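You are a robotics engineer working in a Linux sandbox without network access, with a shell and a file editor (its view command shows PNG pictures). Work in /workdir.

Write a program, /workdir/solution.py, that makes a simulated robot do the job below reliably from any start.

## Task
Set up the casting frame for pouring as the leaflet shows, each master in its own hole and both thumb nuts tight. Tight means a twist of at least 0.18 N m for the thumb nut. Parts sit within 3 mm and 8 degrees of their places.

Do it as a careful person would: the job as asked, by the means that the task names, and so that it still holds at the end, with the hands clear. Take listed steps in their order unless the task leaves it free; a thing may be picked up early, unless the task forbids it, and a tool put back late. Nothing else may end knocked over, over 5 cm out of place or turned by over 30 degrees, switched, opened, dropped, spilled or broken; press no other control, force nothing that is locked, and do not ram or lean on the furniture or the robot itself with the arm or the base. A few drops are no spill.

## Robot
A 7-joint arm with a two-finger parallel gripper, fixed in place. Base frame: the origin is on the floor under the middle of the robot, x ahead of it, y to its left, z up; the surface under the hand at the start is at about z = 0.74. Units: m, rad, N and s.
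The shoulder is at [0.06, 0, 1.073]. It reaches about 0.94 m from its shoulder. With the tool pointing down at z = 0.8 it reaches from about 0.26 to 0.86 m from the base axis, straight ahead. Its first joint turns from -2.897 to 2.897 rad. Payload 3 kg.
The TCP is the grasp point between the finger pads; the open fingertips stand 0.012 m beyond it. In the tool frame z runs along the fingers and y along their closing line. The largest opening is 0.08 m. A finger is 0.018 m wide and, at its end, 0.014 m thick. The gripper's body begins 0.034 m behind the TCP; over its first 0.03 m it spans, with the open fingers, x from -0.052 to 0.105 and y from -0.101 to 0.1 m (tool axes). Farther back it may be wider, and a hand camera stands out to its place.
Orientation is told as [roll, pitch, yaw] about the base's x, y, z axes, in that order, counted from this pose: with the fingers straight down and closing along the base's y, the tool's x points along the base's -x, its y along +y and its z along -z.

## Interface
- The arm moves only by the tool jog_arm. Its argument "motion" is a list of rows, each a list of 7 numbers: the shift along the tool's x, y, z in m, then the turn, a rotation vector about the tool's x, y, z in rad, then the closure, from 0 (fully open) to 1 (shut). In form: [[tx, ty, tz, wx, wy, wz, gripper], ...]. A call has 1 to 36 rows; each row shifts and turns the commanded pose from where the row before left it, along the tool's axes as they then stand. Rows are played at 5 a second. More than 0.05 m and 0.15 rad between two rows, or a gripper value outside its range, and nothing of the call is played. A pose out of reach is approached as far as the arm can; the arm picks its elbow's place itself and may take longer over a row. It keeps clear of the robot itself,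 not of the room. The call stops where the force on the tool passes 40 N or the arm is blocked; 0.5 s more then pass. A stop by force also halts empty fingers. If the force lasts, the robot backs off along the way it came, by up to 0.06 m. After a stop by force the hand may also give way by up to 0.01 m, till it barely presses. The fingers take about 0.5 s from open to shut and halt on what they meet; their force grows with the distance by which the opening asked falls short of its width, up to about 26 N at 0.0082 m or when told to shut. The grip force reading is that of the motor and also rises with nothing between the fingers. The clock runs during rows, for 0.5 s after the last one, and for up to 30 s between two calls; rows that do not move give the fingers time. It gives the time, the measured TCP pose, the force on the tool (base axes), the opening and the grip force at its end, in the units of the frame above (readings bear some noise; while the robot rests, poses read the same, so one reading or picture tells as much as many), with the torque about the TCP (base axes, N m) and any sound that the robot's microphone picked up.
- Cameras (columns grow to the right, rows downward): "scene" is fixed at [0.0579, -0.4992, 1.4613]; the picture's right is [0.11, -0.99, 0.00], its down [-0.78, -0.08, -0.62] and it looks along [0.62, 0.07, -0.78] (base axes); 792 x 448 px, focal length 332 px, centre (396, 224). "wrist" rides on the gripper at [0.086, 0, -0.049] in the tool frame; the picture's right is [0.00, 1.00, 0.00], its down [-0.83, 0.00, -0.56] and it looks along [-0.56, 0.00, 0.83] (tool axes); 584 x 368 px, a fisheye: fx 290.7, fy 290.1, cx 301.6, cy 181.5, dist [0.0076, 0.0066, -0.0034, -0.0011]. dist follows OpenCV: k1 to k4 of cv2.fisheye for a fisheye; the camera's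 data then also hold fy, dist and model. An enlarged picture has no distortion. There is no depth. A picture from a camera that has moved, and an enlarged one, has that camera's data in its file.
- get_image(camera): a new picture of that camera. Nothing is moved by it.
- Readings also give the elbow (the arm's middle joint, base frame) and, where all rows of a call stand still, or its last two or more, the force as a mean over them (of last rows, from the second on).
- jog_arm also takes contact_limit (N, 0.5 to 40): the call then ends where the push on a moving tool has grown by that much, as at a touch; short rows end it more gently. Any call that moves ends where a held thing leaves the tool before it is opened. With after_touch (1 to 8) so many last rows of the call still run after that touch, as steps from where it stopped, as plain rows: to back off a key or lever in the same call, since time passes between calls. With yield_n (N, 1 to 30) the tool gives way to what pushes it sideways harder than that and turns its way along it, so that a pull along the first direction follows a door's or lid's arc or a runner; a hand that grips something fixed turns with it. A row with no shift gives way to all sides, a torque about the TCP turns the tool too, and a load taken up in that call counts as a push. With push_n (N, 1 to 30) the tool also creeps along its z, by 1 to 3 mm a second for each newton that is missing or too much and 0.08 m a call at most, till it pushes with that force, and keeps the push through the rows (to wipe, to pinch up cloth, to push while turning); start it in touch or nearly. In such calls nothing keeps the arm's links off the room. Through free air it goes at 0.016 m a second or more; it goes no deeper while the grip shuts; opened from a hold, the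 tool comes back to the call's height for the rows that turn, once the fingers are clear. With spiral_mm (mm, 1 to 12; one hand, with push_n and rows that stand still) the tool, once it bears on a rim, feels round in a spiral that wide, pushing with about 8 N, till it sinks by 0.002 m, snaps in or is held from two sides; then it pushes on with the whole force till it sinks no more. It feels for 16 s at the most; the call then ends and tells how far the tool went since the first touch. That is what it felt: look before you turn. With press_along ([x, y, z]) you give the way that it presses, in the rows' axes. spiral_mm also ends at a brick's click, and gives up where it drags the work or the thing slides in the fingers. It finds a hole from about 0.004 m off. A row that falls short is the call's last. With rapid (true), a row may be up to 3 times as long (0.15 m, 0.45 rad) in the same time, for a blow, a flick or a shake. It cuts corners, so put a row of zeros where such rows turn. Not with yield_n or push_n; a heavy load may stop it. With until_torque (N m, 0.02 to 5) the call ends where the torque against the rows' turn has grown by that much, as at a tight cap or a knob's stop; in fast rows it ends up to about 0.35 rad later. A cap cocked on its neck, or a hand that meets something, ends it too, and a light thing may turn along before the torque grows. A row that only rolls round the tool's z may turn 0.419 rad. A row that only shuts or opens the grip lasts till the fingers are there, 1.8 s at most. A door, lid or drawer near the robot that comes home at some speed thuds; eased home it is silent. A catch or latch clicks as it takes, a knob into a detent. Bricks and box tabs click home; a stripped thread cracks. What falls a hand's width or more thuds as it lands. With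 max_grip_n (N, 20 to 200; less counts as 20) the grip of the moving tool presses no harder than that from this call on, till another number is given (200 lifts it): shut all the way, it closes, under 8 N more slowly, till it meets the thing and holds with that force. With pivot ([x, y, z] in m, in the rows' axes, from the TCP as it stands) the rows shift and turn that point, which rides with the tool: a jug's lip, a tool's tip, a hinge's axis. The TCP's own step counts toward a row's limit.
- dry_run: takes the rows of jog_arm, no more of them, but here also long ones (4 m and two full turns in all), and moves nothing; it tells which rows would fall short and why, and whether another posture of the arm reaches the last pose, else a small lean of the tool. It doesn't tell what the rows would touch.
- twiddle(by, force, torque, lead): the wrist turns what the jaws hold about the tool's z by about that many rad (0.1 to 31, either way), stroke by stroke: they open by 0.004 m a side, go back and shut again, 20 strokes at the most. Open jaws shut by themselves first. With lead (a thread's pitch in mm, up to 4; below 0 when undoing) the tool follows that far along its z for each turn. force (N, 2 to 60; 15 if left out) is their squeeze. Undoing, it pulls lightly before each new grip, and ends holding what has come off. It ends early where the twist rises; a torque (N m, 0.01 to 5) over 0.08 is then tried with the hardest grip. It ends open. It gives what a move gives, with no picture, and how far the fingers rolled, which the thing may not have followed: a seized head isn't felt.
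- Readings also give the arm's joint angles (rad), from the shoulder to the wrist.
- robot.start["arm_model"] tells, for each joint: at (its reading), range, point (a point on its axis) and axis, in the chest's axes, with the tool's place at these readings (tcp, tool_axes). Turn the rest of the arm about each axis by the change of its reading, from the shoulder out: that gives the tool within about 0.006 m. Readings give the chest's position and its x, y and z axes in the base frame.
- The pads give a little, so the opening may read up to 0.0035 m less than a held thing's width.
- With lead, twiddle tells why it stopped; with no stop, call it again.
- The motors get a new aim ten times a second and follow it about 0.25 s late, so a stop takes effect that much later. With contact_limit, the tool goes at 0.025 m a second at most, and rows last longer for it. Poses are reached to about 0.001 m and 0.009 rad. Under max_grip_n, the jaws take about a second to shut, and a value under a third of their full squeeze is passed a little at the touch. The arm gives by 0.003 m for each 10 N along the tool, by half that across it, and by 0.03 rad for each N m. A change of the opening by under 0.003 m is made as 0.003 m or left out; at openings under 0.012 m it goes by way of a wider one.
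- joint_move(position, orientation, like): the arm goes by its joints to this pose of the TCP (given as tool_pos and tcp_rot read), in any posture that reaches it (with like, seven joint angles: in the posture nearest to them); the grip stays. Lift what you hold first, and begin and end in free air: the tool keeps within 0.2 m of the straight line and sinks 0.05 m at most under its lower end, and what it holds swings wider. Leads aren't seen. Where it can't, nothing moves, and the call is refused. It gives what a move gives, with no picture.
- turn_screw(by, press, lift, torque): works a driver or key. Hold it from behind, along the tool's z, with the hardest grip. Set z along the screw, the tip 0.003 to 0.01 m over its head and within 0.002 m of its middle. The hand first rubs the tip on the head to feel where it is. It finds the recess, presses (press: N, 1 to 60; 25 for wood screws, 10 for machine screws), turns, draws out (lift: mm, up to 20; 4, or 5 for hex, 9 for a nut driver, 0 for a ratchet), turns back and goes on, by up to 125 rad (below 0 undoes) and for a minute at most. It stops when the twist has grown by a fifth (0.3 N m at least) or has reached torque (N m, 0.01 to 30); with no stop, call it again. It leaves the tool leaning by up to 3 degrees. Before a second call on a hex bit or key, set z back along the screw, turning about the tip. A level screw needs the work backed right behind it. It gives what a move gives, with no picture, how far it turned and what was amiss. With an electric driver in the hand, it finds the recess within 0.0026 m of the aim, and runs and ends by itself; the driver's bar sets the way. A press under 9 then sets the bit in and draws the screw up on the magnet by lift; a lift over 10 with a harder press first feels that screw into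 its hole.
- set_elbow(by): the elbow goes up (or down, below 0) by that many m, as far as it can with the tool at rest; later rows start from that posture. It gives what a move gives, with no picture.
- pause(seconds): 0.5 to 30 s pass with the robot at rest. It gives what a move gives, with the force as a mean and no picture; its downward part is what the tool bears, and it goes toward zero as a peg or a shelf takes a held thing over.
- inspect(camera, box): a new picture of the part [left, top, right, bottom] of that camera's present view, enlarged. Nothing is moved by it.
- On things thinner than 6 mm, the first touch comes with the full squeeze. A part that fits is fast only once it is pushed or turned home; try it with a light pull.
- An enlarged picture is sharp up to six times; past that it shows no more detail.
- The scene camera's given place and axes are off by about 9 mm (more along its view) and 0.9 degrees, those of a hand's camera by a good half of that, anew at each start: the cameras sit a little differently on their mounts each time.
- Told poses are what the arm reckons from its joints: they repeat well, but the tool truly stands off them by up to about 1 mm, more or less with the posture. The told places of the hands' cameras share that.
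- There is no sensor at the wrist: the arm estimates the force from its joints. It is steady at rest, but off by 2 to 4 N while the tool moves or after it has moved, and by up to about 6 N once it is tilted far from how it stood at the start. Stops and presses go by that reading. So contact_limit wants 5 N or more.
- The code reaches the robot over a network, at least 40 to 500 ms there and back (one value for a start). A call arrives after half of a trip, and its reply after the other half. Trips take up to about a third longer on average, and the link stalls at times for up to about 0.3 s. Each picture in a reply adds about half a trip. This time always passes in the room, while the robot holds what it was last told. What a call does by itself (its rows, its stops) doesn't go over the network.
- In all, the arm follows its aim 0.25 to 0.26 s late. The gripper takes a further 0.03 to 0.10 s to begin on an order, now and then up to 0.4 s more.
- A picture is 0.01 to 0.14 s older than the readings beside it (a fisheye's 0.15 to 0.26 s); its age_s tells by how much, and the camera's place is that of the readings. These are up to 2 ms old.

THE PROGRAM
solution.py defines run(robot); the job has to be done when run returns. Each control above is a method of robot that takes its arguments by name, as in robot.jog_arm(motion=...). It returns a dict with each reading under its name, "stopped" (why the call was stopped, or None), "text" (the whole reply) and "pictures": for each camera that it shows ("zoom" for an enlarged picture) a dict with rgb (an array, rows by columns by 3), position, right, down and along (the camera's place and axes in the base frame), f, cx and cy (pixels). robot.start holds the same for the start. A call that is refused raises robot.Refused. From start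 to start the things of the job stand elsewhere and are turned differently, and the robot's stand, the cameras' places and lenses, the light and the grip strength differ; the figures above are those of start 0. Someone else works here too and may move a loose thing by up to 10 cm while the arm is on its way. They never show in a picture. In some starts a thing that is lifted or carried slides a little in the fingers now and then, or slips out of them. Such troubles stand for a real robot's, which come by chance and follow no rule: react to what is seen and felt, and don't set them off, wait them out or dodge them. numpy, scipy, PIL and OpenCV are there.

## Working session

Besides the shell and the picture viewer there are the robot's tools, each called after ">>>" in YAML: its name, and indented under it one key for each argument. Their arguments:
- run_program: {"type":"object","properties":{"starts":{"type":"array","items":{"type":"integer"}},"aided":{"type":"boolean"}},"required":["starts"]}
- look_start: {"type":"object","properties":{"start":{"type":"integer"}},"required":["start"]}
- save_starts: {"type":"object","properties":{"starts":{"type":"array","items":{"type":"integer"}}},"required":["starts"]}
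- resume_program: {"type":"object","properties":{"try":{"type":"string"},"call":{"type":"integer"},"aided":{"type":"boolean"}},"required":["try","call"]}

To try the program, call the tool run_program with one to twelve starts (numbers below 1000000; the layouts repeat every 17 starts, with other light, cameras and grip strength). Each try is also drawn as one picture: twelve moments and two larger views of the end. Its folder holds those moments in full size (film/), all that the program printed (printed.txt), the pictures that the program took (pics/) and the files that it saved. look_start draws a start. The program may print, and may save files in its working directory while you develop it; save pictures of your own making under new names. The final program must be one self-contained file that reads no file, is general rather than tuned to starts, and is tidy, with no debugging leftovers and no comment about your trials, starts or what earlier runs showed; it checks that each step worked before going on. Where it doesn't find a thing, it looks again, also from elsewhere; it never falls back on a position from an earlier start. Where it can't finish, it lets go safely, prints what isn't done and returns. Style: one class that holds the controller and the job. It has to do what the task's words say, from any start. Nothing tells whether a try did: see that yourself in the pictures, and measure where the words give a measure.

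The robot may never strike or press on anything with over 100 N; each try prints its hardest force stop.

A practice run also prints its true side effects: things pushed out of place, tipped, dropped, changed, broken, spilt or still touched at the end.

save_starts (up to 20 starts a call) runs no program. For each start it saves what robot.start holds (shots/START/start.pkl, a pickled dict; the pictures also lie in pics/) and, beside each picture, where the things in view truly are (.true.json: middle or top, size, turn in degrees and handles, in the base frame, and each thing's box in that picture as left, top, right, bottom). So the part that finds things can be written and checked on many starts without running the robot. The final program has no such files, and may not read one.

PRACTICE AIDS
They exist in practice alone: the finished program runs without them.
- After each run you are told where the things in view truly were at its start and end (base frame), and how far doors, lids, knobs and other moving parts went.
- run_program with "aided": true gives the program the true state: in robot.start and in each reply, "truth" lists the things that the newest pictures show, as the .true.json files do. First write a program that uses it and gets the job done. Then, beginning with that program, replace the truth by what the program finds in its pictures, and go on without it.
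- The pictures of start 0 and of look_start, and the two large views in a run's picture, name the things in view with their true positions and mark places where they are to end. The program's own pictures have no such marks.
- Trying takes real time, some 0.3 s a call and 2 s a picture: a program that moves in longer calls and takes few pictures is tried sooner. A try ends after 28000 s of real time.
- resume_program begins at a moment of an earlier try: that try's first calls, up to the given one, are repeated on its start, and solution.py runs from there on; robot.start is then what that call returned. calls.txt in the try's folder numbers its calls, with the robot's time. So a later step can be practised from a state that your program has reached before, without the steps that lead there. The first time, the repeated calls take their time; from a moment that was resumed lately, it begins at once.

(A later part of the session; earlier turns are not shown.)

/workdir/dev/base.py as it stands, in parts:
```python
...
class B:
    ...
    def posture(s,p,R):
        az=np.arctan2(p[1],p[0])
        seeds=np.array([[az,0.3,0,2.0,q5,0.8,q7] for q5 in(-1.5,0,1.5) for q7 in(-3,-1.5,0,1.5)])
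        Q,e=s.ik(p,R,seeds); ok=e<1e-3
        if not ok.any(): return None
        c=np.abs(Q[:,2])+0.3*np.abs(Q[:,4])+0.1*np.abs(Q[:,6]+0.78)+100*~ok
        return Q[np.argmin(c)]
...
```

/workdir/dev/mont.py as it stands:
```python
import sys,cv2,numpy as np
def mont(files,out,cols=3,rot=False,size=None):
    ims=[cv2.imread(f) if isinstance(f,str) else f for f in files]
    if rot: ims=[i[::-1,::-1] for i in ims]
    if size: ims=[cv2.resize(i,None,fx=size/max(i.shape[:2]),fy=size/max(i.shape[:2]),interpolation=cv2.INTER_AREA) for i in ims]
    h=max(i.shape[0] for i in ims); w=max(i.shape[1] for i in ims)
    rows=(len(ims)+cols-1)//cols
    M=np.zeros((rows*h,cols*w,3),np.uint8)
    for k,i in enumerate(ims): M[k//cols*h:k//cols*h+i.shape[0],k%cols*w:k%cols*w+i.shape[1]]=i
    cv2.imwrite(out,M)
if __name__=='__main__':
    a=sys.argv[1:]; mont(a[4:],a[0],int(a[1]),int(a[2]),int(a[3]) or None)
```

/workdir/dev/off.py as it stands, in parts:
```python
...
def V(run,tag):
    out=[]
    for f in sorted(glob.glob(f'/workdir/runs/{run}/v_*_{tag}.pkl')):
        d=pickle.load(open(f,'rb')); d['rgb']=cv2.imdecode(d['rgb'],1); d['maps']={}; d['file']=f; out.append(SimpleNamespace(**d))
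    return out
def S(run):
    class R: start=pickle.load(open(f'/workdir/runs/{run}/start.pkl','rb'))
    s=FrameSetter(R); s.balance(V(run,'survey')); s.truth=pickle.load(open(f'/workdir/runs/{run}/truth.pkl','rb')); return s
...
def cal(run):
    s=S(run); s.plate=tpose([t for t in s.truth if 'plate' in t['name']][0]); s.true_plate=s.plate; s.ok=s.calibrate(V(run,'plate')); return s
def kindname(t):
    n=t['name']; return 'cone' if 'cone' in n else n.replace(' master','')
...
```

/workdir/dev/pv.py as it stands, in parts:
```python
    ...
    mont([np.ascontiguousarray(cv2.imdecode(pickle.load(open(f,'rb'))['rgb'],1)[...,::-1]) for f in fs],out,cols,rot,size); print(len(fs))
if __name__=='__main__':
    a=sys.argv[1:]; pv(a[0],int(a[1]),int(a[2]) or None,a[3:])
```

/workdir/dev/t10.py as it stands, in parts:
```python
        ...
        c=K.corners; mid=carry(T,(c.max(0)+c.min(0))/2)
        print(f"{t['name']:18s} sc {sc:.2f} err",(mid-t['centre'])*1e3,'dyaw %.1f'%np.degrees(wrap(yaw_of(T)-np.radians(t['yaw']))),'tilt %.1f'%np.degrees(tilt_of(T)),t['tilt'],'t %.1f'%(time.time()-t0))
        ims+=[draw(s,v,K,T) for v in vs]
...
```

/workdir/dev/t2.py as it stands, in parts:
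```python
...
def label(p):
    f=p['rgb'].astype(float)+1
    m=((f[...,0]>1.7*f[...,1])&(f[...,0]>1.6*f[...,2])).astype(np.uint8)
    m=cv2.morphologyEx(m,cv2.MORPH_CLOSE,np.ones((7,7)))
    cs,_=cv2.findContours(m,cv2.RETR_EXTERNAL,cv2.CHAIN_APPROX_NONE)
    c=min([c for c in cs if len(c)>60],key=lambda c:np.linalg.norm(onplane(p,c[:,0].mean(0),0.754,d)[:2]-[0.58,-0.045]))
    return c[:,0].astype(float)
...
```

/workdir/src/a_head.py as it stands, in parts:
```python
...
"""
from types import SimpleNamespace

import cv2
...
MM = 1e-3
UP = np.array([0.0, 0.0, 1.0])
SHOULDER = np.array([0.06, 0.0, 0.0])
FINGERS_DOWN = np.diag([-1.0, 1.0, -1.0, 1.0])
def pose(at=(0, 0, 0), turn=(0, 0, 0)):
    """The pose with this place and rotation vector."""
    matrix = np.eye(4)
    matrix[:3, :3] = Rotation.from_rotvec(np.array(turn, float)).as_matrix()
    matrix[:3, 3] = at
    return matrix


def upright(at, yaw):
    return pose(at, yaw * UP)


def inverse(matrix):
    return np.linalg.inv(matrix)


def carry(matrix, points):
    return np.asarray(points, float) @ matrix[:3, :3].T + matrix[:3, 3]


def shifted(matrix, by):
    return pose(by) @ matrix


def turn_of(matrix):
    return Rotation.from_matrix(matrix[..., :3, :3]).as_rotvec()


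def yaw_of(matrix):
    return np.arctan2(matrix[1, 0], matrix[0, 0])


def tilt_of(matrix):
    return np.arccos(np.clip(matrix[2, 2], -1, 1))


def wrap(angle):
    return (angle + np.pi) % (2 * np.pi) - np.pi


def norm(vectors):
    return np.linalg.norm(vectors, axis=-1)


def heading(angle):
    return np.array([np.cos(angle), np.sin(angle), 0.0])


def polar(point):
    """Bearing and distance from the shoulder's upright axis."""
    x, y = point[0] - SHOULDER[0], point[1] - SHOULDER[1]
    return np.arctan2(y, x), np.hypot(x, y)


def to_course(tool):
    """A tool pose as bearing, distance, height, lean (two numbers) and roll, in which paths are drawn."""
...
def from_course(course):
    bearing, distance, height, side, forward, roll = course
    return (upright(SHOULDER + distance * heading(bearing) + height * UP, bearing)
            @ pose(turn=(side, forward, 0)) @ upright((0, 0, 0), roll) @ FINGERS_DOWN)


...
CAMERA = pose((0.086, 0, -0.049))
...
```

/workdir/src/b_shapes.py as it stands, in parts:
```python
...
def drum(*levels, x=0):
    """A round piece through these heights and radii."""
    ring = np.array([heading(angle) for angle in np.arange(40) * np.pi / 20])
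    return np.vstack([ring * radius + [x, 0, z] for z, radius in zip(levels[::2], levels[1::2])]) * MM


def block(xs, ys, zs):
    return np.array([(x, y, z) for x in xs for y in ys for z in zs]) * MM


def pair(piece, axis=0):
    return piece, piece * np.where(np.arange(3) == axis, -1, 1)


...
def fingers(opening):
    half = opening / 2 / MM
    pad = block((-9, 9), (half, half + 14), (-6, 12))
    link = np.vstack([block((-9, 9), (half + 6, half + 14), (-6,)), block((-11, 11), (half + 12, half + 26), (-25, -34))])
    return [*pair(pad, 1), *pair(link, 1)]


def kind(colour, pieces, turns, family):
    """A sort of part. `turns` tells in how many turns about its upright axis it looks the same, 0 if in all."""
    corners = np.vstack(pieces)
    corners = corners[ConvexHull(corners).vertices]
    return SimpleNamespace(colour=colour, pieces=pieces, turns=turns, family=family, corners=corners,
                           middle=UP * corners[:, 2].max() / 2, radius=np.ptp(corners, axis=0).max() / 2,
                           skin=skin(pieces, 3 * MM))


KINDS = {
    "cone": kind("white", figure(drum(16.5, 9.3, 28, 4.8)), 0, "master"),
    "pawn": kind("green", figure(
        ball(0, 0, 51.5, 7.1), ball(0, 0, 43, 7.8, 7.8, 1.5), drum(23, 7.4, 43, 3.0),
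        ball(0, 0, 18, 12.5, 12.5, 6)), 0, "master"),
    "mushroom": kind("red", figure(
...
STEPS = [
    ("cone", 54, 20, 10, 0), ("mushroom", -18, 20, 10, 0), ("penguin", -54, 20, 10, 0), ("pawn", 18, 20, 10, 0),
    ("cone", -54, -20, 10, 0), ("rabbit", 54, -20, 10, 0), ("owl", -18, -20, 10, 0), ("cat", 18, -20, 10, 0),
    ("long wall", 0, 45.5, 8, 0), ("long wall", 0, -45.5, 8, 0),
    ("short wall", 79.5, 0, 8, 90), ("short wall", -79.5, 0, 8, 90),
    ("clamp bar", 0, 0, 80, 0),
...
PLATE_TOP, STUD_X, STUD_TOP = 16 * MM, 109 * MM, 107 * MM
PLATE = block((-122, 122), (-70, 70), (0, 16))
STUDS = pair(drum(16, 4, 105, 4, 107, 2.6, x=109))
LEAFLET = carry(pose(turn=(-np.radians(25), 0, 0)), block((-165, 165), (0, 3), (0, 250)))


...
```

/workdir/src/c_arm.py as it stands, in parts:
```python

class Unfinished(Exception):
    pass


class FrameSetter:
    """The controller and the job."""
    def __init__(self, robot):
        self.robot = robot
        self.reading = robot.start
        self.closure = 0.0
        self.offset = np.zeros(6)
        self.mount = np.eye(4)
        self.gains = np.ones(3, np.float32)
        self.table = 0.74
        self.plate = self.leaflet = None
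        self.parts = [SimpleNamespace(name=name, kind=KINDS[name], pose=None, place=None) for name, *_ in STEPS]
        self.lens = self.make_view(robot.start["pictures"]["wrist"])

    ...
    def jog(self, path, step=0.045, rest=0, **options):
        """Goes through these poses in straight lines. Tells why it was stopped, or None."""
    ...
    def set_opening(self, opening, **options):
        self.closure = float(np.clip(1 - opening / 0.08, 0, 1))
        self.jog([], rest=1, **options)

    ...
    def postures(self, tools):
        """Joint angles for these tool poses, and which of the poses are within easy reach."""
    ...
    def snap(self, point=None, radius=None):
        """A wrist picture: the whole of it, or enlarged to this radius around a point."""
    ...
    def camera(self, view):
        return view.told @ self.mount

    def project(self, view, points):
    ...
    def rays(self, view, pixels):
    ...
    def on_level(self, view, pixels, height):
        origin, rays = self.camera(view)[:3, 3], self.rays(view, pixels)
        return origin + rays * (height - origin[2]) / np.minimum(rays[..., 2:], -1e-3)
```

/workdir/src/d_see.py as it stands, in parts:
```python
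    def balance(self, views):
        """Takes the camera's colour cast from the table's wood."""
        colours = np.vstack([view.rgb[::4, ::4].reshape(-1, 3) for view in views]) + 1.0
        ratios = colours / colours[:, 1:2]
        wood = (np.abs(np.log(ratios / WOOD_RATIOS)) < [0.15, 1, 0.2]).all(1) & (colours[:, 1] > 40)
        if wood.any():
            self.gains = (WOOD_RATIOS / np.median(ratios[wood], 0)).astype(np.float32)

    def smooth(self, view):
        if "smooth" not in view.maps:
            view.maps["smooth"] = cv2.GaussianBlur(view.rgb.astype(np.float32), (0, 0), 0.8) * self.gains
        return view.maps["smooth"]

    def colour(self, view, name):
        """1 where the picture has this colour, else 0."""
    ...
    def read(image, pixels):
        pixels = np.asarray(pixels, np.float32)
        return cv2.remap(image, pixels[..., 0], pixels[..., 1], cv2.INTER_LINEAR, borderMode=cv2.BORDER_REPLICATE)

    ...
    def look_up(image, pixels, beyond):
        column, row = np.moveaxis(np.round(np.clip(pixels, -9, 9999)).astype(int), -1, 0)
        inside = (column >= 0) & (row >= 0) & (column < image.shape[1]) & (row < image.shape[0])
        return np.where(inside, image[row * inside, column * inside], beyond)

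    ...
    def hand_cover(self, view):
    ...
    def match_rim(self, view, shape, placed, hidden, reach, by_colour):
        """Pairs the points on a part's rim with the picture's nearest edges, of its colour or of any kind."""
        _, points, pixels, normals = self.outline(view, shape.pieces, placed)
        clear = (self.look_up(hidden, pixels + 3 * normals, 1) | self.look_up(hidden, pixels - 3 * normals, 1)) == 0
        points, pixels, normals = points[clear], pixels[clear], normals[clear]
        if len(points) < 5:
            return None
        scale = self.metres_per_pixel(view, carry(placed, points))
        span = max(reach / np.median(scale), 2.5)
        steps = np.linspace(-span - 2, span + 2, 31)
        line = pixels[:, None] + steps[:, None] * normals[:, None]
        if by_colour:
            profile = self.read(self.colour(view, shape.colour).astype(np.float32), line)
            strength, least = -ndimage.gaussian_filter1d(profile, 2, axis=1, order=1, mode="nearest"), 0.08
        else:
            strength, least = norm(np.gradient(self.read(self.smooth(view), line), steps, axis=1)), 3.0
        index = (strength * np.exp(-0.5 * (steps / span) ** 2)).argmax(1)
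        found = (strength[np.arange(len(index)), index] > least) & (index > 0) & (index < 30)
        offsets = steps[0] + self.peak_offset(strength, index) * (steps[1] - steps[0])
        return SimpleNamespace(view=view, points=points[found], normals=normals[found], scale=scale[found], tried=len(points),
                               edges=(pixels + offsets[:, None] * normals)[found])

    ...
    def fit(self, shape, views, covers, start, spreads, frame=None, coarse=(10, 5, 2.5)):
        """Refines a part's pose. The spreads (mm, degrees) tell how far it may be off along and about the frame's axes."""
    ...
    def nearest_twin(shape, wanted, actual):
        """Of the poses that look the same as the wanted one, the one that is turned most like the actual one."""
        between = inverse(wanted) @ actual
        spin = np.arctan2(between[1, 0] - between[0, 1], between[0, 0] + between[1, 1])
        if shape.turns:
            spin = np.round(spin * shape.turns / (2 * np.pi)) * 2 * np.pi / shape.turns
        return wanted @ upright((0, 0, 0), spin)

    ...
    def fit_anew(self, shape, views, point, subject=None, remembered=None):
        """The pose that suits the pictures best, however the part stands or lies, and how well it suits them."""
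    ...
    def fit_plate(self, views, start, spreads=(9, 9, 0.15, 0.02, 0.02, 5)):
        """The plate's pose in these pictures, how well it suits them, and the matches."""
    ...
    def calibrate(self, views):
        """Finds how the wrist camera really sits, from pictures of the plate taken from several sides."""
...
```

View /workdir/m.png

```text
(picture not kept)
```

```bash
cd /workdir/dev && cat > t12.py <<'E'
from off import *
def px(v,x,y): h,w=v.rgb.shape[:2]; return np.array([w-1-x,h-1-y],float)
s=cal('011_start36'); z=V('011_start36','leaflet')[0]; f=V('011_start36','leafletfull')[0]
BL=s.on_level(f,px(f,73,192),0.743); BR=s.on_level(f,px(f,332,168),0.743); BR2=s.on_level(z,px(z,377,380),0.743)
print(BL*1e3,BR*1e3,BR2*1e3,norm(BL-BR))
def top(s,z,p,BR,u):
    o=s.camera(z)[:3,3]; r=s.rays(z,p); t=((BR-o)@u)/(r@u); return o+t*r
print('plate',s.plate[:3,3],np.degrees(yaw_of(s.plate)))
o=s.camera(z)[:3,3]; print('TR ray',o,s.rays(z,px(z,363,13)))
s2=cal('011_start24'); z2=V('011_start24','leaflet')[0]
B=s2.on_level(z2,px(z2,468,361),0.743); A=s2.on_level(z2,px(z2,0,440),0.743); u=(A-B)/norm(A-B); print(A*1e3,B*1e3,u)
# row lines: use the ray through the top edge at left and right
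T=top(s2,z2,px(z2,440,13),B,u); d=T-B; print('24: top',T*1e3,'len',norm(d),'lean',np.degrees(np.arctan2(np.hypot(*d[:2]),d[2])))
# rectify the survey views on candidate planes to find lean
vs=V('011_start24','survey')[1:4]+[z2]+V('011_start24','leafletfull')
n=np.cross(u,UP)
for lean in (15,18,20,22,25,28,30):
    w=np.cos(np.radians(lean))*UP+np.sin(np.radians(lean))*n
    a,b=np.meshgrid(np.arange(20,300)*MM,np.arange(5,70)*MM); P=B+a[...,None]*u+b[...,None]*w
    ims=[s2.read(s2.smooth(v),s2.project(v,P)).mean(2) for v in vs]; ok=[s2.look_up(s2.hand_cover(v),s2.project(v,P),1)==0 for v in vs]
    print(lean,[round(np.corrcoef(ims[3][ok[3]&o],i[ok[3]&o])[0,1],2) for i,o in zip(ims,ok)])
E
python3 t12.py; sed -n 100,116p ../runs/010_start0/printed.txt | cut -c1-200;  sed -n 120,132p ../runs/010_start0/printed.txt | cut -c1-200; sed -n 186,260p ../runs/010_start0/printed.txt | grep -E "tw ->|rolled|truth|joint" | cut -c1-220
```

```text
[905.41 201.58 743.  ] [ 902.23 -222.39  743.  ] [ 903.07 -221.11  743.  ] 0.423978800506352
plate [ 0.76 -0.12  0.74] 0.05643620177244477
TR ray [ 0.55 -0.08  1.  ] [ 0.96 -0.28  0.01]
[882.24 -46.46 743.  ] [ 852.29 -459.78  743.  ] [0.07 1.   0.  ]
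24: top [1003.67 -470.75 1004.93] len 0.3027272888119067 lean 30.09076966227335
15 [np.float64(0.96), np.float64(0.98), np.float64(0.96), np.float64(1.0), np.float64(0.98)]
18 [np.float64(0.97), np.float64(0.98), np.float64(0.97), np.float64(1.0), np.float64(0.98)]
20 [np.float64(0.97), np.float64(0.98), np.float64(0.98), np.float64(1.0), np.float64(0.98)]
22 [np.float64(0.97), np.float64(0.98), np.float64(0.98), np.float64(1.0), np.float64(0.98)]
25 [np.float64(0.97), np.float64(0.98), np.float64(0.98), np.float64(1.0), np.float64(0.98)]
28 [np.float64(0.97), np.float64(0.98), np.float64(0.98), np.float64(1.0), np.float64(0.98)]
30 [np.float64(0.97), np.float64(0.98), np.float64(0.98), np.float64(1.0), np.float64(0.98)]
   truth short wall [0.632, 0.036, 0.86] 2.0 0 [0.824, 0.896]
over -> 352.4 [0.6346, 0.0371, 0.8926] [0.0, -0.004, 0.033] F [-1.0, 0.3, -1.4] T [0.14, -0.16, -0.1] w 0.0055 26.1 None []
down dz 71.7 -> 353.9 [0.6349, 0.037, 0.8887] [0.0, -0.004, 0.033] F [-0.5, -0.5, -0.8] T [0.25, -0.21, -0.08] w 0.0055 25.8 stopped in row 4: the force on the tool changed by as much as was asked; th
   truth short wall [0.632, 0.036, 0.856] 2.0 2 [0.819, 0.894]
   truth short wall [0.646, 0.033, 0.801] 1.0 18 [0.748, 0.854]
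== bar
gripped -> 369.4 [0.457, -0.367, 0.7534] [0.005, -0.002, -1.271] F [0.9, 0.0, -0.8] T [0.02, 0.03, -0.13] w 0.0198 25.9 None []
   truth clamp bar [0.638, -0.042, 0.874] 92.0 0 [0.868, 0.88]
   truth clamp bar [0.638, -0.044, 0.855] 92.0 0 [0.849, 0.861]
down dz 28.6 -> 384.9 [0.6389, -0.0436, 0.8621] [0.002, 0.0, -1.534] F [-1.0, 0.5, 1.6] T [-0.24, 0.09, -0.2] w 0.0198 25.6 stopped in row 4: the force on the tool changed by as much as was asked; the
   truth clamp bar [0.639, -0.044, 0.853] 92.0 0 [0.847, 0.859]
   truth clamp bar [0.638, -0.044, 0.853] 92.0 0 [0.847, 0.859]
== nut
gripped -> 403.1 [0.4567, 0.1397, 0.7554] [-0.002, -0.002, 0.295] F [-1.3, 0.0, 0.0] T [0.15, -0.1, -0.12] w 0.029 26.0 None []
down dz 9.5 -> 416.2 [0.6363, 0.0656, 0.8715] [-0.009, -0.007, -0.002] F [0.1, -0.3, 1.7] T [-0.05, -0.16, -0.11] w 0.0288 26.5 stopped in row 2: the force on the tool passed its limit at 44 N (the re
   truth thumb nut [0.636, 0.065, 0.866] 72.0 0 [0.859, 0.873]
tw -> 479.5 [0.635, 0.0661, 0.8709] [-0.005, 0.002, -2.281] F [-0.4, 0.5, -0.1] T [-0.15, -0.03, 0.0] w 0.0449 0.1 None []
force: [-0.4, 0.5, -0.1]
mean force: [-0.21, 0.37, 0.03]
wrist_torque: [-0.15, -0.03, 0.0]
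width: 0.0449
finger_force: 0.1
joint angles: [0.792, 0.494, -0.688, 2.094, 0.483, 0.716, 2.07]
elbow: [0.242, 0.1101, 1.3212]
chest position: [-0.0001, 0.0, 1.073]
chest axes: [[1.0, 0.0, 0.0], [0.0, 1.0, 0.0], [0.0, 0.0, 1.0]]
stops so far: 6, the hardest at 213 N
fingers rolled: 17.977
strokes: 7
   truth thumb nut [0.635, 0.063, 0.863] 124.0 7 [0.854, 0.873]
   truth thumb nut [0.605, 0.066, 0.763] -122.0 180 [0.756, 0.77]
   truth thumb nut [0.605, 0.066, 0.763] -122.0 180 [0.756, 0.77]
   truth thumb nut [0.641, -0.152, 0.847] 136.0 0 [0.84, 0.854]
tw -> 653.5 [0.6413, -0.1514, 0.8513] [-0.012, 0.0, -2.634] F [1.3, 0.8, -0.1] T [-0.09, 0.17, -0.09] w 0.0449 0.1 None []
joint angles: [0.29, 0.559, -0.56, 2.004, 0.461, 0.714, 2.073]
fingers rolled: 18.326
   truth thumb nut [0.641, -0.152, 0.844] 165.0 0 [0.837, 0.851]
tw -> 712.7 [0.64, -0.1513, 0.8483] [0.0, 0.004, -2.637] F [0.3, 0.4, 0.2] T [-0.01, -0.2, -0.15] w 0.0447 0.1 None []
joint angles: [0.3, 0.56, -0.565, 2.016, 0.468, 0.689, 2.072]
fingers rolled: 15.708
   truth thumb nut [0.64, -0.152, 0.84] -16.0 0 [0.833, 0.847]
tw -> 774.3 [0.6407, -0.1508, 0.8473] [0.006, -0.002, -2.63] F [-0.8, 0.4, -0.9] T [0.05, -0.2, -0.07] w 0.0447 0.0 None []
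joint angles: [0.293, 0.56, -0.557, 2.016, 0.452, 0.684, 2.08]
fingers rolled: 15.708
   truth thumb nut [0.639, -0.151, 0.837] 164.0 0 [0.83, 0.844]
tw -> 813.0 [0.6402, -0.151, 0.8474] [0.002, -0.007, -0.548] F [-0.5, -1.0, -0.6] T [0.27, -0.11, -0.04] w 0.0451 0.1 the twist at the wrist rose to the torque asked for []
joint angles: [-0.093, 0.482, -0.162, 2.039, 0.127, 0.625, 0.208]
fingers rolled: 3.7
   truth thumb nut [0.639, -0.151, 0.837] 78.0 0 [0.83, 0.844]
```

```bash
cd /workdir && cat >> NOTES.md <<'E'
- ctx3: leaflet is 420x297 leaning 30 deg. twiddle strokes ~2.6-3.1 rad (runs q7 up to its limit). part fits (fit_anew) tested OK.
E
python3 - <<'E'
import re
p='src/b_shapes.py'; s=open(p).read()
s=s.replace('''                           middle=UP * corners[:, 2].max() / 2, radius=np.ptp(corners, axis=0).max() / 2,
                           skin=skin(pieces, 3 * MM))''','''                           middle=UP * corners[:, 2].max() / 2, radius=np.ptp(corners, axis=0).max() / 2,
                           sunk=11 * MM if family == "wall" else -1, skin=skin(pieces, 1.5 * MM))''')
s=s.replace('''LEAFLET = carry(pose(turn=(-np.radians(25), 0, 0)), block((-165, 165), (0, 3), (0, 250)))
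''','''PLATE_SKIN = skin([PLATE, *STUDS], 1.5 * MM)
LEAFLET = kind("grey", [carry(pose((0, 0, 2 * MM), (-np.pi / 6, 0, 0)), block((-211, 211), (0, 3), (0, 300)))], 1, "leaflet")

# The hand's points with the fingers shut, and the way each moves as they open.
FINGER = np.vstack([block(np.linspace(-wide, wide, 7), np.linspace(inner, outer, 6), (z,)) for z, wide, inner, outer in (
    (12, 9, 0, 14), (6, 9, 0, 14), (0, 9, 0, 14), (-6, 9, 0, 14), (-11, 9.5, 6, 17), (-16, 10, 8, 20), (-21, 10.5, 10, 23),
    (-25, 11, 12, 26), (-30, 11, 12, 26))])
BODY = np.vstack([
    block(np.linspace(-24, 24, 10), np.linspace(-104, 104, 41), (-34,)),
    block((-24, 24), np.linspace(-104, 104, 41), (-42, -50)),
    block((-32, 32), np.linspace(-104, 104, 31), (-60, -75, -97)),
    block(np.linspace(-52, -28, 5), np.linspace(-20, 20, 7), (-46, -65, -83)),
    block(np.linspace(32, 85, 9), (-12, 0, 12), (-75,)),
    *[block((x,), np.linspace(-12, 12, 5), (z,)) for x, z in ((79, -66), (89, -60), (99, -53), (106, -63), (112, -74))],
    drum(-115, 46, -150, 60, -200, 60)])
HAND = np.vstack([*pair(FINGER, 1), BODY])
HAND_TRAVEL = np.outer(np.repeat([0.5, -0.5, 0], [len(FINGER), len(FINGER), len(BODY)]), [0, 1, 0])

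# The survey's map of the table.
CELL = 4 * MM
GRID = np.stack(np.meshgrid(np.arange(-0.5, 1.1, CELL), np.arange(-1.05, 1.05, CELL), [0]), -1)[:, :, 0]
''')
open(p,'w').write(s)
p='src/d_see.py'; s=open(p).read()
s=s.replace('''        points, pixels, normals = points[clear], pixels[clear], normals[clear]
        if len(points) < 5:''','''        clear &= points[:, 2] > shape.sunk
        points, pixels, normals = points[clear], pixels[clear], normals[clear]
        if len(points) < 5:''')
open(p,'w').write(s)
E
cat > src/e_survey.py <<'E'

    # ---- Finding things

    def votes(self, views, height, names):
        """For each colour, the share of the pictures that show it over each cell of the map, at this height."""
        points = GRID + (self.table + height) * UP
        hits = {name: np.zeros(GRID.shape[:2], np.float32) for name in {*names, "wood", "grey"}}
        for view in views:
            near = norm(points - self.camera(view)[:3, 3]) < 0.6
            pixels = self.project(view, points[near])
            for name in hits:
                hits[name][near] += self.look_up(self.colour(view, name) > self.hand_cover(view), pixels, 0)
        plain = hits["wood"] + hits["grey"] + 0.6
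        return {name: hits[name] / (plain + hits[name] * (name not in ("wood", "grey", "white"))) for name in hits}

    @staticmethod
    def spots(template, yaws, count, apart=0.016):
        """The best places for a template, which is a list of maps, each with a weight and a rectangle in mm."""
        size = int(max(np.hypot(max(-x0, x1), max(-y0, y1)) for _, _, x0, x1, y0, y1 in template) * MM / CELL) + 1
        offsets = np.stack(np.meshgrid(*[np.arange(-size, size + 1) * CELL / MM] * 2, [0]), -1)[:, :, 0]
        best, best_yaw = np.full(GRID.shape[:2], -np.inf), np.zeros(GRID.shape[:2])
        for yaw in np.radians(yaws):
            x, y, _ = np.moveaxis(carry(upright((0, 0, 0), -yaw), offsets), -1, 0)
            score = 0
            for votes, weight, x0, x1, y0, y1 in template:
                kernel = np.clip(np.minimum.reduce([x - x0, x1 - x, y - y0, y1 - y]) * MM / CELL + 0.5, 0, 1)
                score = score + cv2.filter2D(votes, -1, weight * kernel / kernel.sum(), borderType=cv2.BORDER_CONSTANT)
            best_yaw[score > best], best = yaw, np.maximum(score, best)
        found = []
        for _ in range(count):
            cell = np.unravel_index(best.argmax(), best.shape)
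            found.append((best[cell], upright(GRID[cell], best_yaw[cell])))
            local = carry(inverse(found[-1][1]), GRID)
            best[(np.abs(local[..., 0]) < max(apart, template[0][3] * MM)) & (np.abs(local[..., 1]) < apart)] = -np.inf
        return found

    def showing(self, views, point, count=4):
        """The nearest of these pictures in which the hand leaves the point free."""
        views = [view for view in views if not self.look_up(self.hand_cover(view), self.project(view, point), 1)]
        return sorted(views, key=lambda view: norm(self.camera(view)[:3, 3] - point))[:count]

    def spot_plate(self, views):
        """Takes the plate to be the grey rectangle with the red label. Tells whether there is one."""
        votes = self.votes(views, PLATE_TOP, ["red"])
        template = [(votes["grey"], 1, -122, 122, -70, 70), (votes["wood"], -1, -122, 122, -70, 70),
                    (votes["red"], 1, -24, 24, -66, -54), (votes["wood"], 0.5, -145, 145, -95, 95)]
        for score, spot in self.spots(template, range(0, 360, 4), 3, 0.05):
            spot = shifted(spot, self.table * UP)
            for view in self.showing(views, spot[:3, 3], 2) if score > 0.5 else []:
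                plate, agreement, _ = self.fit_plate([view], spot, (9, 9, 9, 1.5, 1.5, 5))
                if agreement > 0.3:
                    self.plate = upright((*plate[:2, 3], self.table), yaw_of(plate))
                    return True
        return False

    def spot_leaflet(self, views, wood, grey):
        wood = np.where((np.abs(carry(inverse(self.plate), GRID)[..., :2]) < [0.125, 0.075]).all(-1), 0.8, wood).astype(np.float32)
        template = [(wood, -1, -205, 205, 4, 60), (wood, 1, -210, 210, -24, -4), (grey, 0.5, -205, 205, 4, 30),
                    (wood, 0.5, 220, 250, -10, 40), (wood, 0.5, -250, -220, -10, 40)]
        bearing = np.degrees(polar(self.plate[:3, 3])[0])
        (score, spot), = self.spots(template, bearing - 90 + np.arange(-70, 70, 2), 1)
        if score > 0.8:
            spot = shifted(spot, self.table * UP)
            views = self.showing(views, spot[:3, 3])
            self.leaflet = self.fit(LEAFLET, views, [self.hand_cover(view) for view in views], spot, (9, 9, 0.1, 0.1, 0.1, 3))[0]

    def candidates(self, shape, votes, count):
        """Poses, and for small parts mere places, at which the maps suggest a part of this sort."""
        maps = {height: layer[shape.colour] for height, layer in votes.items()}
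        if shape.family == "wall":
            half = shape.radius / MM
            filled = (maps[22] + maps[34] + 2 * maps[72]) / 4
            spots = self.spots([(filled, 1, -half, half, -3, 3), (filled, -0.5, -half - 30, half + 30, -16, 16)], range(0, 180, 3), count)
            return [shifted(spot, (self.table + 6 * MM) * UP) for score, spot in spots if score > 0.2]
        if shape.family == "bar":
            spots = self.spots([(maps[10], 1, -119, 119, -9, 9), (maps[10], -1, -150, 150, -30, 30)], range(0, 180, 3), count)
            return [shifted(spot, self.table * UP) for score, spot in spots if score > 0.2]
        filled = np.maximum.reduce([maps[10], maps[22], maps[34]])
        spots = self.spots([(filled, 1, -6, 6, -6, 6), (filled, -1, -34, 34, -34, 34)], [0], count)
        return [shifted(spot, self.table * UP + shape.middle) for score, spot in spots if score > 0.2]

    def is_vacant(self, point):
        """Whether a part that is still to be found could have its middle here."""
        if self.leaflet is not None:
            x, y, _ = carry(inverse(self.leaflet), point)
            if abs(x) < 0.21 and y > 0:
                return False
        return polar(point)[1] < 0.97 and all(
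            norm(carry(part.pose, part.kind.middle) - point) > 13 * MM for part in self.parts if part.pose is not None)

    def spot_parts(self, views):
        """Maps the table and gives each part that is neither in place nor in the hand the pose that suits the pictures."""
        names = {part.kind.colour for part in self.parts}
        votes = {height: self.votes(views, height * MM, names) for height in (0, 10, 16, 22, 34, 72)}
        self.bare, self.raised = votes[0]["wood"] > 0.6, votes[16]["grey"] > 0.55
        self.spot_leaflet(views, votes[0]["wood"], votes[0]["grey"])
        loose = [part for part in self.parts if not part.done and part is not self.held]
        for part in loose:
            part.pose = None
        for name in sorted({part.name for part in loose}, key=lambda name: (-KINDS[name].radius, name)):
            shape, wanted = KINDS[name], [part for part in loose if part.name == name]
            fits = []
            for spot in self.candidates(shape, votes, 7):
                point = spot[:3, 3] if shape.family in ("master", "nut") else carry(spot, shape.middle)
                shown = self.showing(views, point)
                if len(shown) > 1 and self.is_vacant(point) and sum(score > 0.7 for _, score in fits) < len(wanted):
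                    fits.append(self.fit_anew(shape, shown, point, None, None if shape.family in ("master", "nut") else spot))
            for placed, score in sorted(fits, key=lambda fit: -fit[1]):
                if wanted and score > 0.4 and self.is_vacant(carry(placed, shape.middle)):
                    wanted.pop(0).pose = placed

    def find_plate(self):
        """Sweeps the table till the plate shows, then measures it and the camera's mount from several sides."""
        for bearing in 0, 0.6, -0.6, 0.3, -0.3, 1.1, -1.1, 1.6, -1.6:
            views = []
            for distance, lean in SURVEY_RINGS[:2 if abs(bearing) < 1 else 1]:
                self.travel(from_course([bearing, distance, self.table + 0.24, 0, lean, 0]))
                views.append(self.snap())
            self.balance(views)
            if self.spot_plate(views):
                middle = carry(self.plate, PLATE_TOP * UP)
                views = []
                for side, lean in (-1.5, 0.15), (-0.7, 0.5), (0, -0.15), (0.7, 0.3), (1.6, 0.1), (2.6, 0.45):
                    views += self.look_from([self.viewpoint(middle, 0.27, side * share, lean) for share in (1, 0.7, 0.4)], middle, 0.14)
                if self.calibrate(views):
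                    return
                self.mount, self.plate = np.eye(4), None
        raise Unfinished("the plate was not found")

    def survey(self, needed):
        """Looks the table over, from other places each time, till these parts are found."""
        views = []
        for shift, wide in (0, 1), (0.17, 1.1), (-0.17, 1.25):
            centre = polar(self.plate[:3, 3])[0] + shift
            for way, (distance, lean) in zip((0.36, -0.3), SURVEY_RINGS):
                for bearing in centre + wide * way * np.arange(-2, 3):
                    self.travel(from_course([bearing, distance + 0.2 * shift, self.table + 0.23, 0, lean, 2 * shift]))
                    views.append(self.snap())
            self.balance(views)
            if not self.track_plate(self.showing(views, self.plate[:3, 3], 3)):
                before = self.plate
                if self.spot_plate(views):
                    self.move_plate(before, self.plate)
            self.spot_parts(views)
            if all(part.pose is not None for part in needed):
                return

    def move_plate(self, before, after):
        self.plate = after
        for part in self.parts:
            if part.done:
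                part.pose = after @ inverse(before) @ part.pose

    def track_plate(self, views):
        """Follows the plate's small moves, with what stands on it. Tells whether it was seen."""
        plate, agreement, _ = self.fit_plate(views, self.plate) if views else (None, 0, None)
        if agreement > 0.3:
            self.move_plate(self.plate, upright((*plate[:2, 3], self.table), yaw_of(plate)))
        return agreement > 0.3

    @staticmethod
    def viewpoint(point, distance, side, lean):
        """The tool pose from which the camera looks at a point."""
        tool = upright((0, 0, 0), polar(point)[0] + side) @ pose(turn=(0, lean, 0)) @ FINGERS_DOWN
        camera = tool @ CAMERA
        return shifted(tool, point - distance * camera[:3, 2] - camera[:3, 3])

    def look_from(self, tools, point, radius, subject=None):
        """A list with one enlarged picture, from the first of these poses that is free and has a clear view."""
        tools = np.array(tools)
        relief = self.relief(point, subject)
        costs = self.hindrance(shifted(tools, -20 * MM * UP), np.full(len(tools), 0.08), relief)
        costs[~self.postures(tools)[1] | (tools[:, 2, 3] < self.table + 0.135)] = np.inf
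        if subject is not None:
            sight = point + np.linspace(0.06, 0.7, 60)[:, None] * ((tools @ CAMERA)[:, None, :3, 3] - point)
            costs += 3 * (self.clearance(sight, relief)[0] < 0)
        if not np.isfinite(costs).any():
            return []
        self.travel(tools[np.argmin(costs + 0.01 * np.arange(len(tools)))])
        return [self.snap(point, radius)]

    def close_ups(self, point, radius, subject):
        """Enlarged pictures of a point from the left, the front and the right."""
        views = []
        oblique = (1.0, 0.1), (1.4, 0.3), (0.8, -0.1), (1.0, 0.45), (0.6, -0.3), (0.4, -0.5)
        choices = [oblique, [(0, lean) for lean in (-0.25, 0, 0.3, -0.45, -0.6)], [(-side, lean) for side, lean in oblique]]
        for choice in choices[::1 if to_course(self.tool())[5] > 0 else -1]:
            tools = [self.viewpoint(point, distance, *way) for way in choice for distance in (0.24, 0.3)]
            views += self.look_from(tools, point, radius, subject)
        return views

    def locate(self, part):
        """Measures a part from close by."""
        shape = part.kind
        point = carry(part.pose, shape.middle)
        views = self.close_ups(point, shape.radius + 25 * MM, part)
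        if len(views) < 2:
            raise Setback(f"the {part.name} can't be seen from two sides")
        placed, score = self.fit_anew(shape, views, point, part, part.pose)
        if score < 0.5:
            raise Setback(f"the {part.name} is not where it was")
        part.pose = placed
E
cat > src/f_plan.py <<'E'

    # ---- Planning grasps

    def relief(self, centre, without=None):
        """Height maps in mm cells of all that stands around a point, widened by a tight and by a roomy margin."""
        origin = np.r_[centre[:2] - 0.25, 0]
        heights = np.full((500, 500), self.table, np.float32)
        if self.raised is not None:
            cells = (origin[:2] + np.stack(np.meshgrid(np.arange(500), np.arange(500)), -1) * MM - GRID[0, 0, :2]) / CELL
            heights += PLATE_TOP * self.look_up(self.raised, cells, 0)
        things = [(part.pose, part.kind.skin) for part in self.parts if part is not without and part is not self.held]
        for placed, points in [*things, (self.plate, PLATE_SKIN), (self.leaflet, LEAFLET.skin)]:
            if placed is not None:
                points = carry(placed, points)
                cells = np.round((points - origin)[:, :2] / MM).astype(int)
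                inside = ((cells >= 0) & (cells < 500)).all(1)
                np.maximum.at(heights, (cells[inside, 1], cells[inside, 0]), points[inside, 2].astype(np.float32))
        return origin, [cv2.dilate(heights, cv2.getStructuringElement(cv2.MORPH_ELLIPSE, (size, size))) for size in (5, 13)]

    def clearance(self, points, relief):
        """How high the lowest of each row of points is over the tight and over the roomy map."""
        origin, maps = relief
        columns, rows = np.moveaxis(np.clip(np.round((points - origin)[..., :2] / MM), 0, 499).astype(int), -1, 0)
        return [(points[..., 2] - heights[rows, columns]).min(-1) for heights in maps]

    def hindrance(self, tools, openings, relief):
        """For hands that come straight down to these poses: 0 with room to spare, more if tight, infinite if they hit."""
        costs = np.zeros(len(tools))
        for first in range(0, len(tools), 200):
            some = slice(first, first + 200)
            points = (HAND + openings[some, None, None] * HAND_TRAVEL) @ tools[some, :3, :3].transpose(0, 2, 1) + tools[some, None, :3, 3]
            tight, roomy = self.clearance(points, relief)
            body = self.clearance(points[:, -len(BODY):], relief)[1]
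            costs[some] = np.where((tight > 1.2 * MM) & (body > 2 * MM), 1.0 * (roomy < 1.2 * MM) + 0.5 * (body < 6 * MM), np.inf)
        return costs

    def effort(self, tools, openings, relief):
        """The hindrance of these tool poses, with a cost for lean and for postures near the arm's limits."""
        costs = self.hindrance(tools, openings, relief)
        free = np.flatnonzero(np.isfinite(costs) & (tools[:, 2, 2] < -0.4))
        costs[np.setdiff1d(np.arange(len(tools)), free)] = np.inf
        if len(free):
            angles, reached = self.postures(tools[free])
            strain = 0.25 * np.abs(angles[:, 6] + 0.3) + 2 * np.maximum(0, 1.0 - angles[:, 3]) + np.arccos(-tools[free, 2, 2].clip(-1, 1))
            costs[free] += np.where(reached, strain, np.inf)
        return costs

    @staticmethod
    def grasp(contact, yaw, pitch, depth, width, cost, lean=0.0):
        """A grasp in a part's frame that meets the contact point this far beyond the TCP."""
        tool = upright(contact, yaw) @ pose(turn=(0, pitch, 0)) @ pose(turn=(lean, 0, 0)) @ FINGERS_DOWN @ pose((0, 0, -depth))
        return SimpleNamespace(tool=tool, width=width, cost=cost + abs(pitch) + 8 * abs(lean))

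    def figure_grasps(self, shape):
        """Grasps whose pads meet a master or a nut at two opposite bulges."""
        grasps = []
        for yaw in np.radians(np.arange(0, 360, 15)):
            points = carry(upright((0, 0, 0), -yaw), shape.skin)
            contacts = []
            for level in np.arange(8, 50, 3) * MM:
                upper = points[points[:, 2] > level]
                if len(upper) < 30:
                    break
                left, right = (upper[side * upper[:, 1] > (side * upper[:, 1]).max() - 0.3 * MM].mean(0) for side in (1, -1))
                contact, width, skew = (left + right) / 2, left[1] - right[1], norm((left - right)[[0, 2]])
                if width > 10 * MM and skew < 0.25 * width and all(abs(contact[2] - other[0][2]) > 3 * MM for other in contacts):
                    contacts.append((contact, width, skew))
            for (contact, width, skew), pitch, depth in product(contacts, np.radians(PITCHES), (2 * MM, 5 * MM, 7.5 * MM)):
                grasp = self.grasp(carry(upright((0, 0, 0), yaw), contact), yaw, pitch, depth, width,
                                   6 * skew / width + 8 * MM / width + 60 * abs(depth - 3 * MM))
                x, y, z = carry(inverse(grasp.tool), shape.skin).T
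                if z.min() > -31 * MM and np.abs(y[(np.abs(x) < 10 * MM) & (z < 12.5 * MM)]).max() < width / 2 + 0.6 * MM:
                    grasps.append(grasp)
        return grasps

    def grasps(self, part):
        if part.name not in self.known_grasps:
            shape = part.kind
            top, half = 2 * shape.middle[2], shape.radius
            if shape.family == "wall":
                self.known_grasps[part.name] = [
                    self.grasp((x, 0, top - 4 * MM), yaw, pitch, depth, 6 * MM, 25 * abs(x) + 100 * depth + 3 * abs(pitch))
                    for x, yaw, pitch, depth in product(np.arange(-54, 55, 9) * MM, (0, np.pi), np.radians([0, -12, 12, -25, 25]), (0, 4 * MM))]
            elif shape.family == "bar":
                self.known_grasps[part.name] = [
                    self.grasp((x, 0, top / 2), yaw, pitch, depth, 20 * MM, 40 * abs(x) + 100 * depth, lean)
                    for x, yaw, pitch, lean, depth in product(np.linspace(12 * MM - half, half - 12 * MM, 15), (0, np.pi),
                                                              np.radians(PITCHES[:9]), np.radians([0, -6, 6, -12, 12]), (7.5 * MM, 10 * MM))]
            else:
                self.known_grasps[part.name] = self.figure_grasps(shape)
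        return self.known_grasps[part.name]

    def parking_spots(self, part):
        """Bare places on the table, within easy reach, the roomiest and nearest first."""
        bare = cv2.morphologyEx(self.bare.astype(np.uint8), cv2.MORPH_CLOSE, np.ones((3, 3)))
        for other in self.parts:
            if other.pose is not None and other is not self.held:
                columns, rows = np.round((carry(other.pose, other.kind.skin) - GRID[0, 0])[:, :2].T / CELL).astype(int)
                bare[rows.clip(0, len(bare) - 1), columns.clip(0, bare.shape[1] - 1)] = 0
        room = cv2.distanceTransform(bare, cv2.DIST_L2, 5) * CELL
        distance = norm(GRID - SHOULDER)
        merit = np.minimum(room, 0.13) - 0.06 * norm((GRID - part.pose[:3, 3])[..., :2]) - 0.5 * np.maximum(np.abs(distance - 0.58) - 0.1, 0)
        merit[(room < 35 * MM) | (distance < 0.36) | (distance > 0.76)] = -np.inf
        spots = []
        while len(spots) < 4 and np.isfinite(merit).any():
            spots.append(GRID[np.unravel_index(merit.argmax(), merit.shape)])
            merit[norm(GRID - spots[-1]) < 0.08] = -np.inf
        return spots

    def parking_poses(self, part, attitude):
        """For each parking spot, the poses in which a part would rest there in this attitude, turned all ways."""
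        shape = part.kind
        attitude = pose(turn=turn_of(attitude)) @ pose(-shape.middle)
        lift = self.table - carry(attitude, shape.corners)[:, 2].min()
        for spot in self.parking_spots(part):
            poses = np.array([upright(spot + lift * UP, yaw) @ attitude for yaw in np.arange(24) * np.pi / 12])
            relief = self.relief(spot, part)
            free = self.clearance(np.array([carry(placed, shape.skin[::7]) for placed in poses]), relief)[1] > -MM
            if free.any():
                yield poses[free], relief

    def best_pairing(self, grasps, costs, goals, relief):
        """The cheapest grasp and goal with which the hand has room at the goal, or None."""
        order = np.argsort(costs)[:np.isfinite(costs).sum()]
        batch = max(1, 500 // len(goals))
        for first in range(0, len(order), batch):
            some = order[first:first + batch]
            tools = np.array([goal @ grasps[index].tool for index in some for goal in goals])
            openings = np.repeat([grasps[index].width + RELEASE for index in some], len(goals))
            totals = self.effort(tools, openings, relief).reshape(len(some), -1) + costs[some, None]
            if np.isfinite(totals).any():
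                row, column = np.unravel_index(totals.argmin(), totals.shape)
                return grasps[some[row]], goals[column]
        return None

    def plan(self, part):
        """A grasp and where to take the part with it: to its place if that can be done, else to a spot for a new grasp."""
        shape, grasps = part.kind, self.grasps(part)
        tools, widths = np.array([part.pose @ grasp.tool for grasp in grasps]), np.array([grasp.width for grasp in grasps])
        costs = self.effort(tools, widths + RELEASE + MM, self.relief(part.pose[:3, 3])) + [grasp.cost for grasp in grasps]
        place = self.plate @ part.place
        twins = np.array([place @ upright((0, 0, 0), spin) for spin in np.linspace(0, 2 * np.pi, shape.turns or 24, endpoint=False)])
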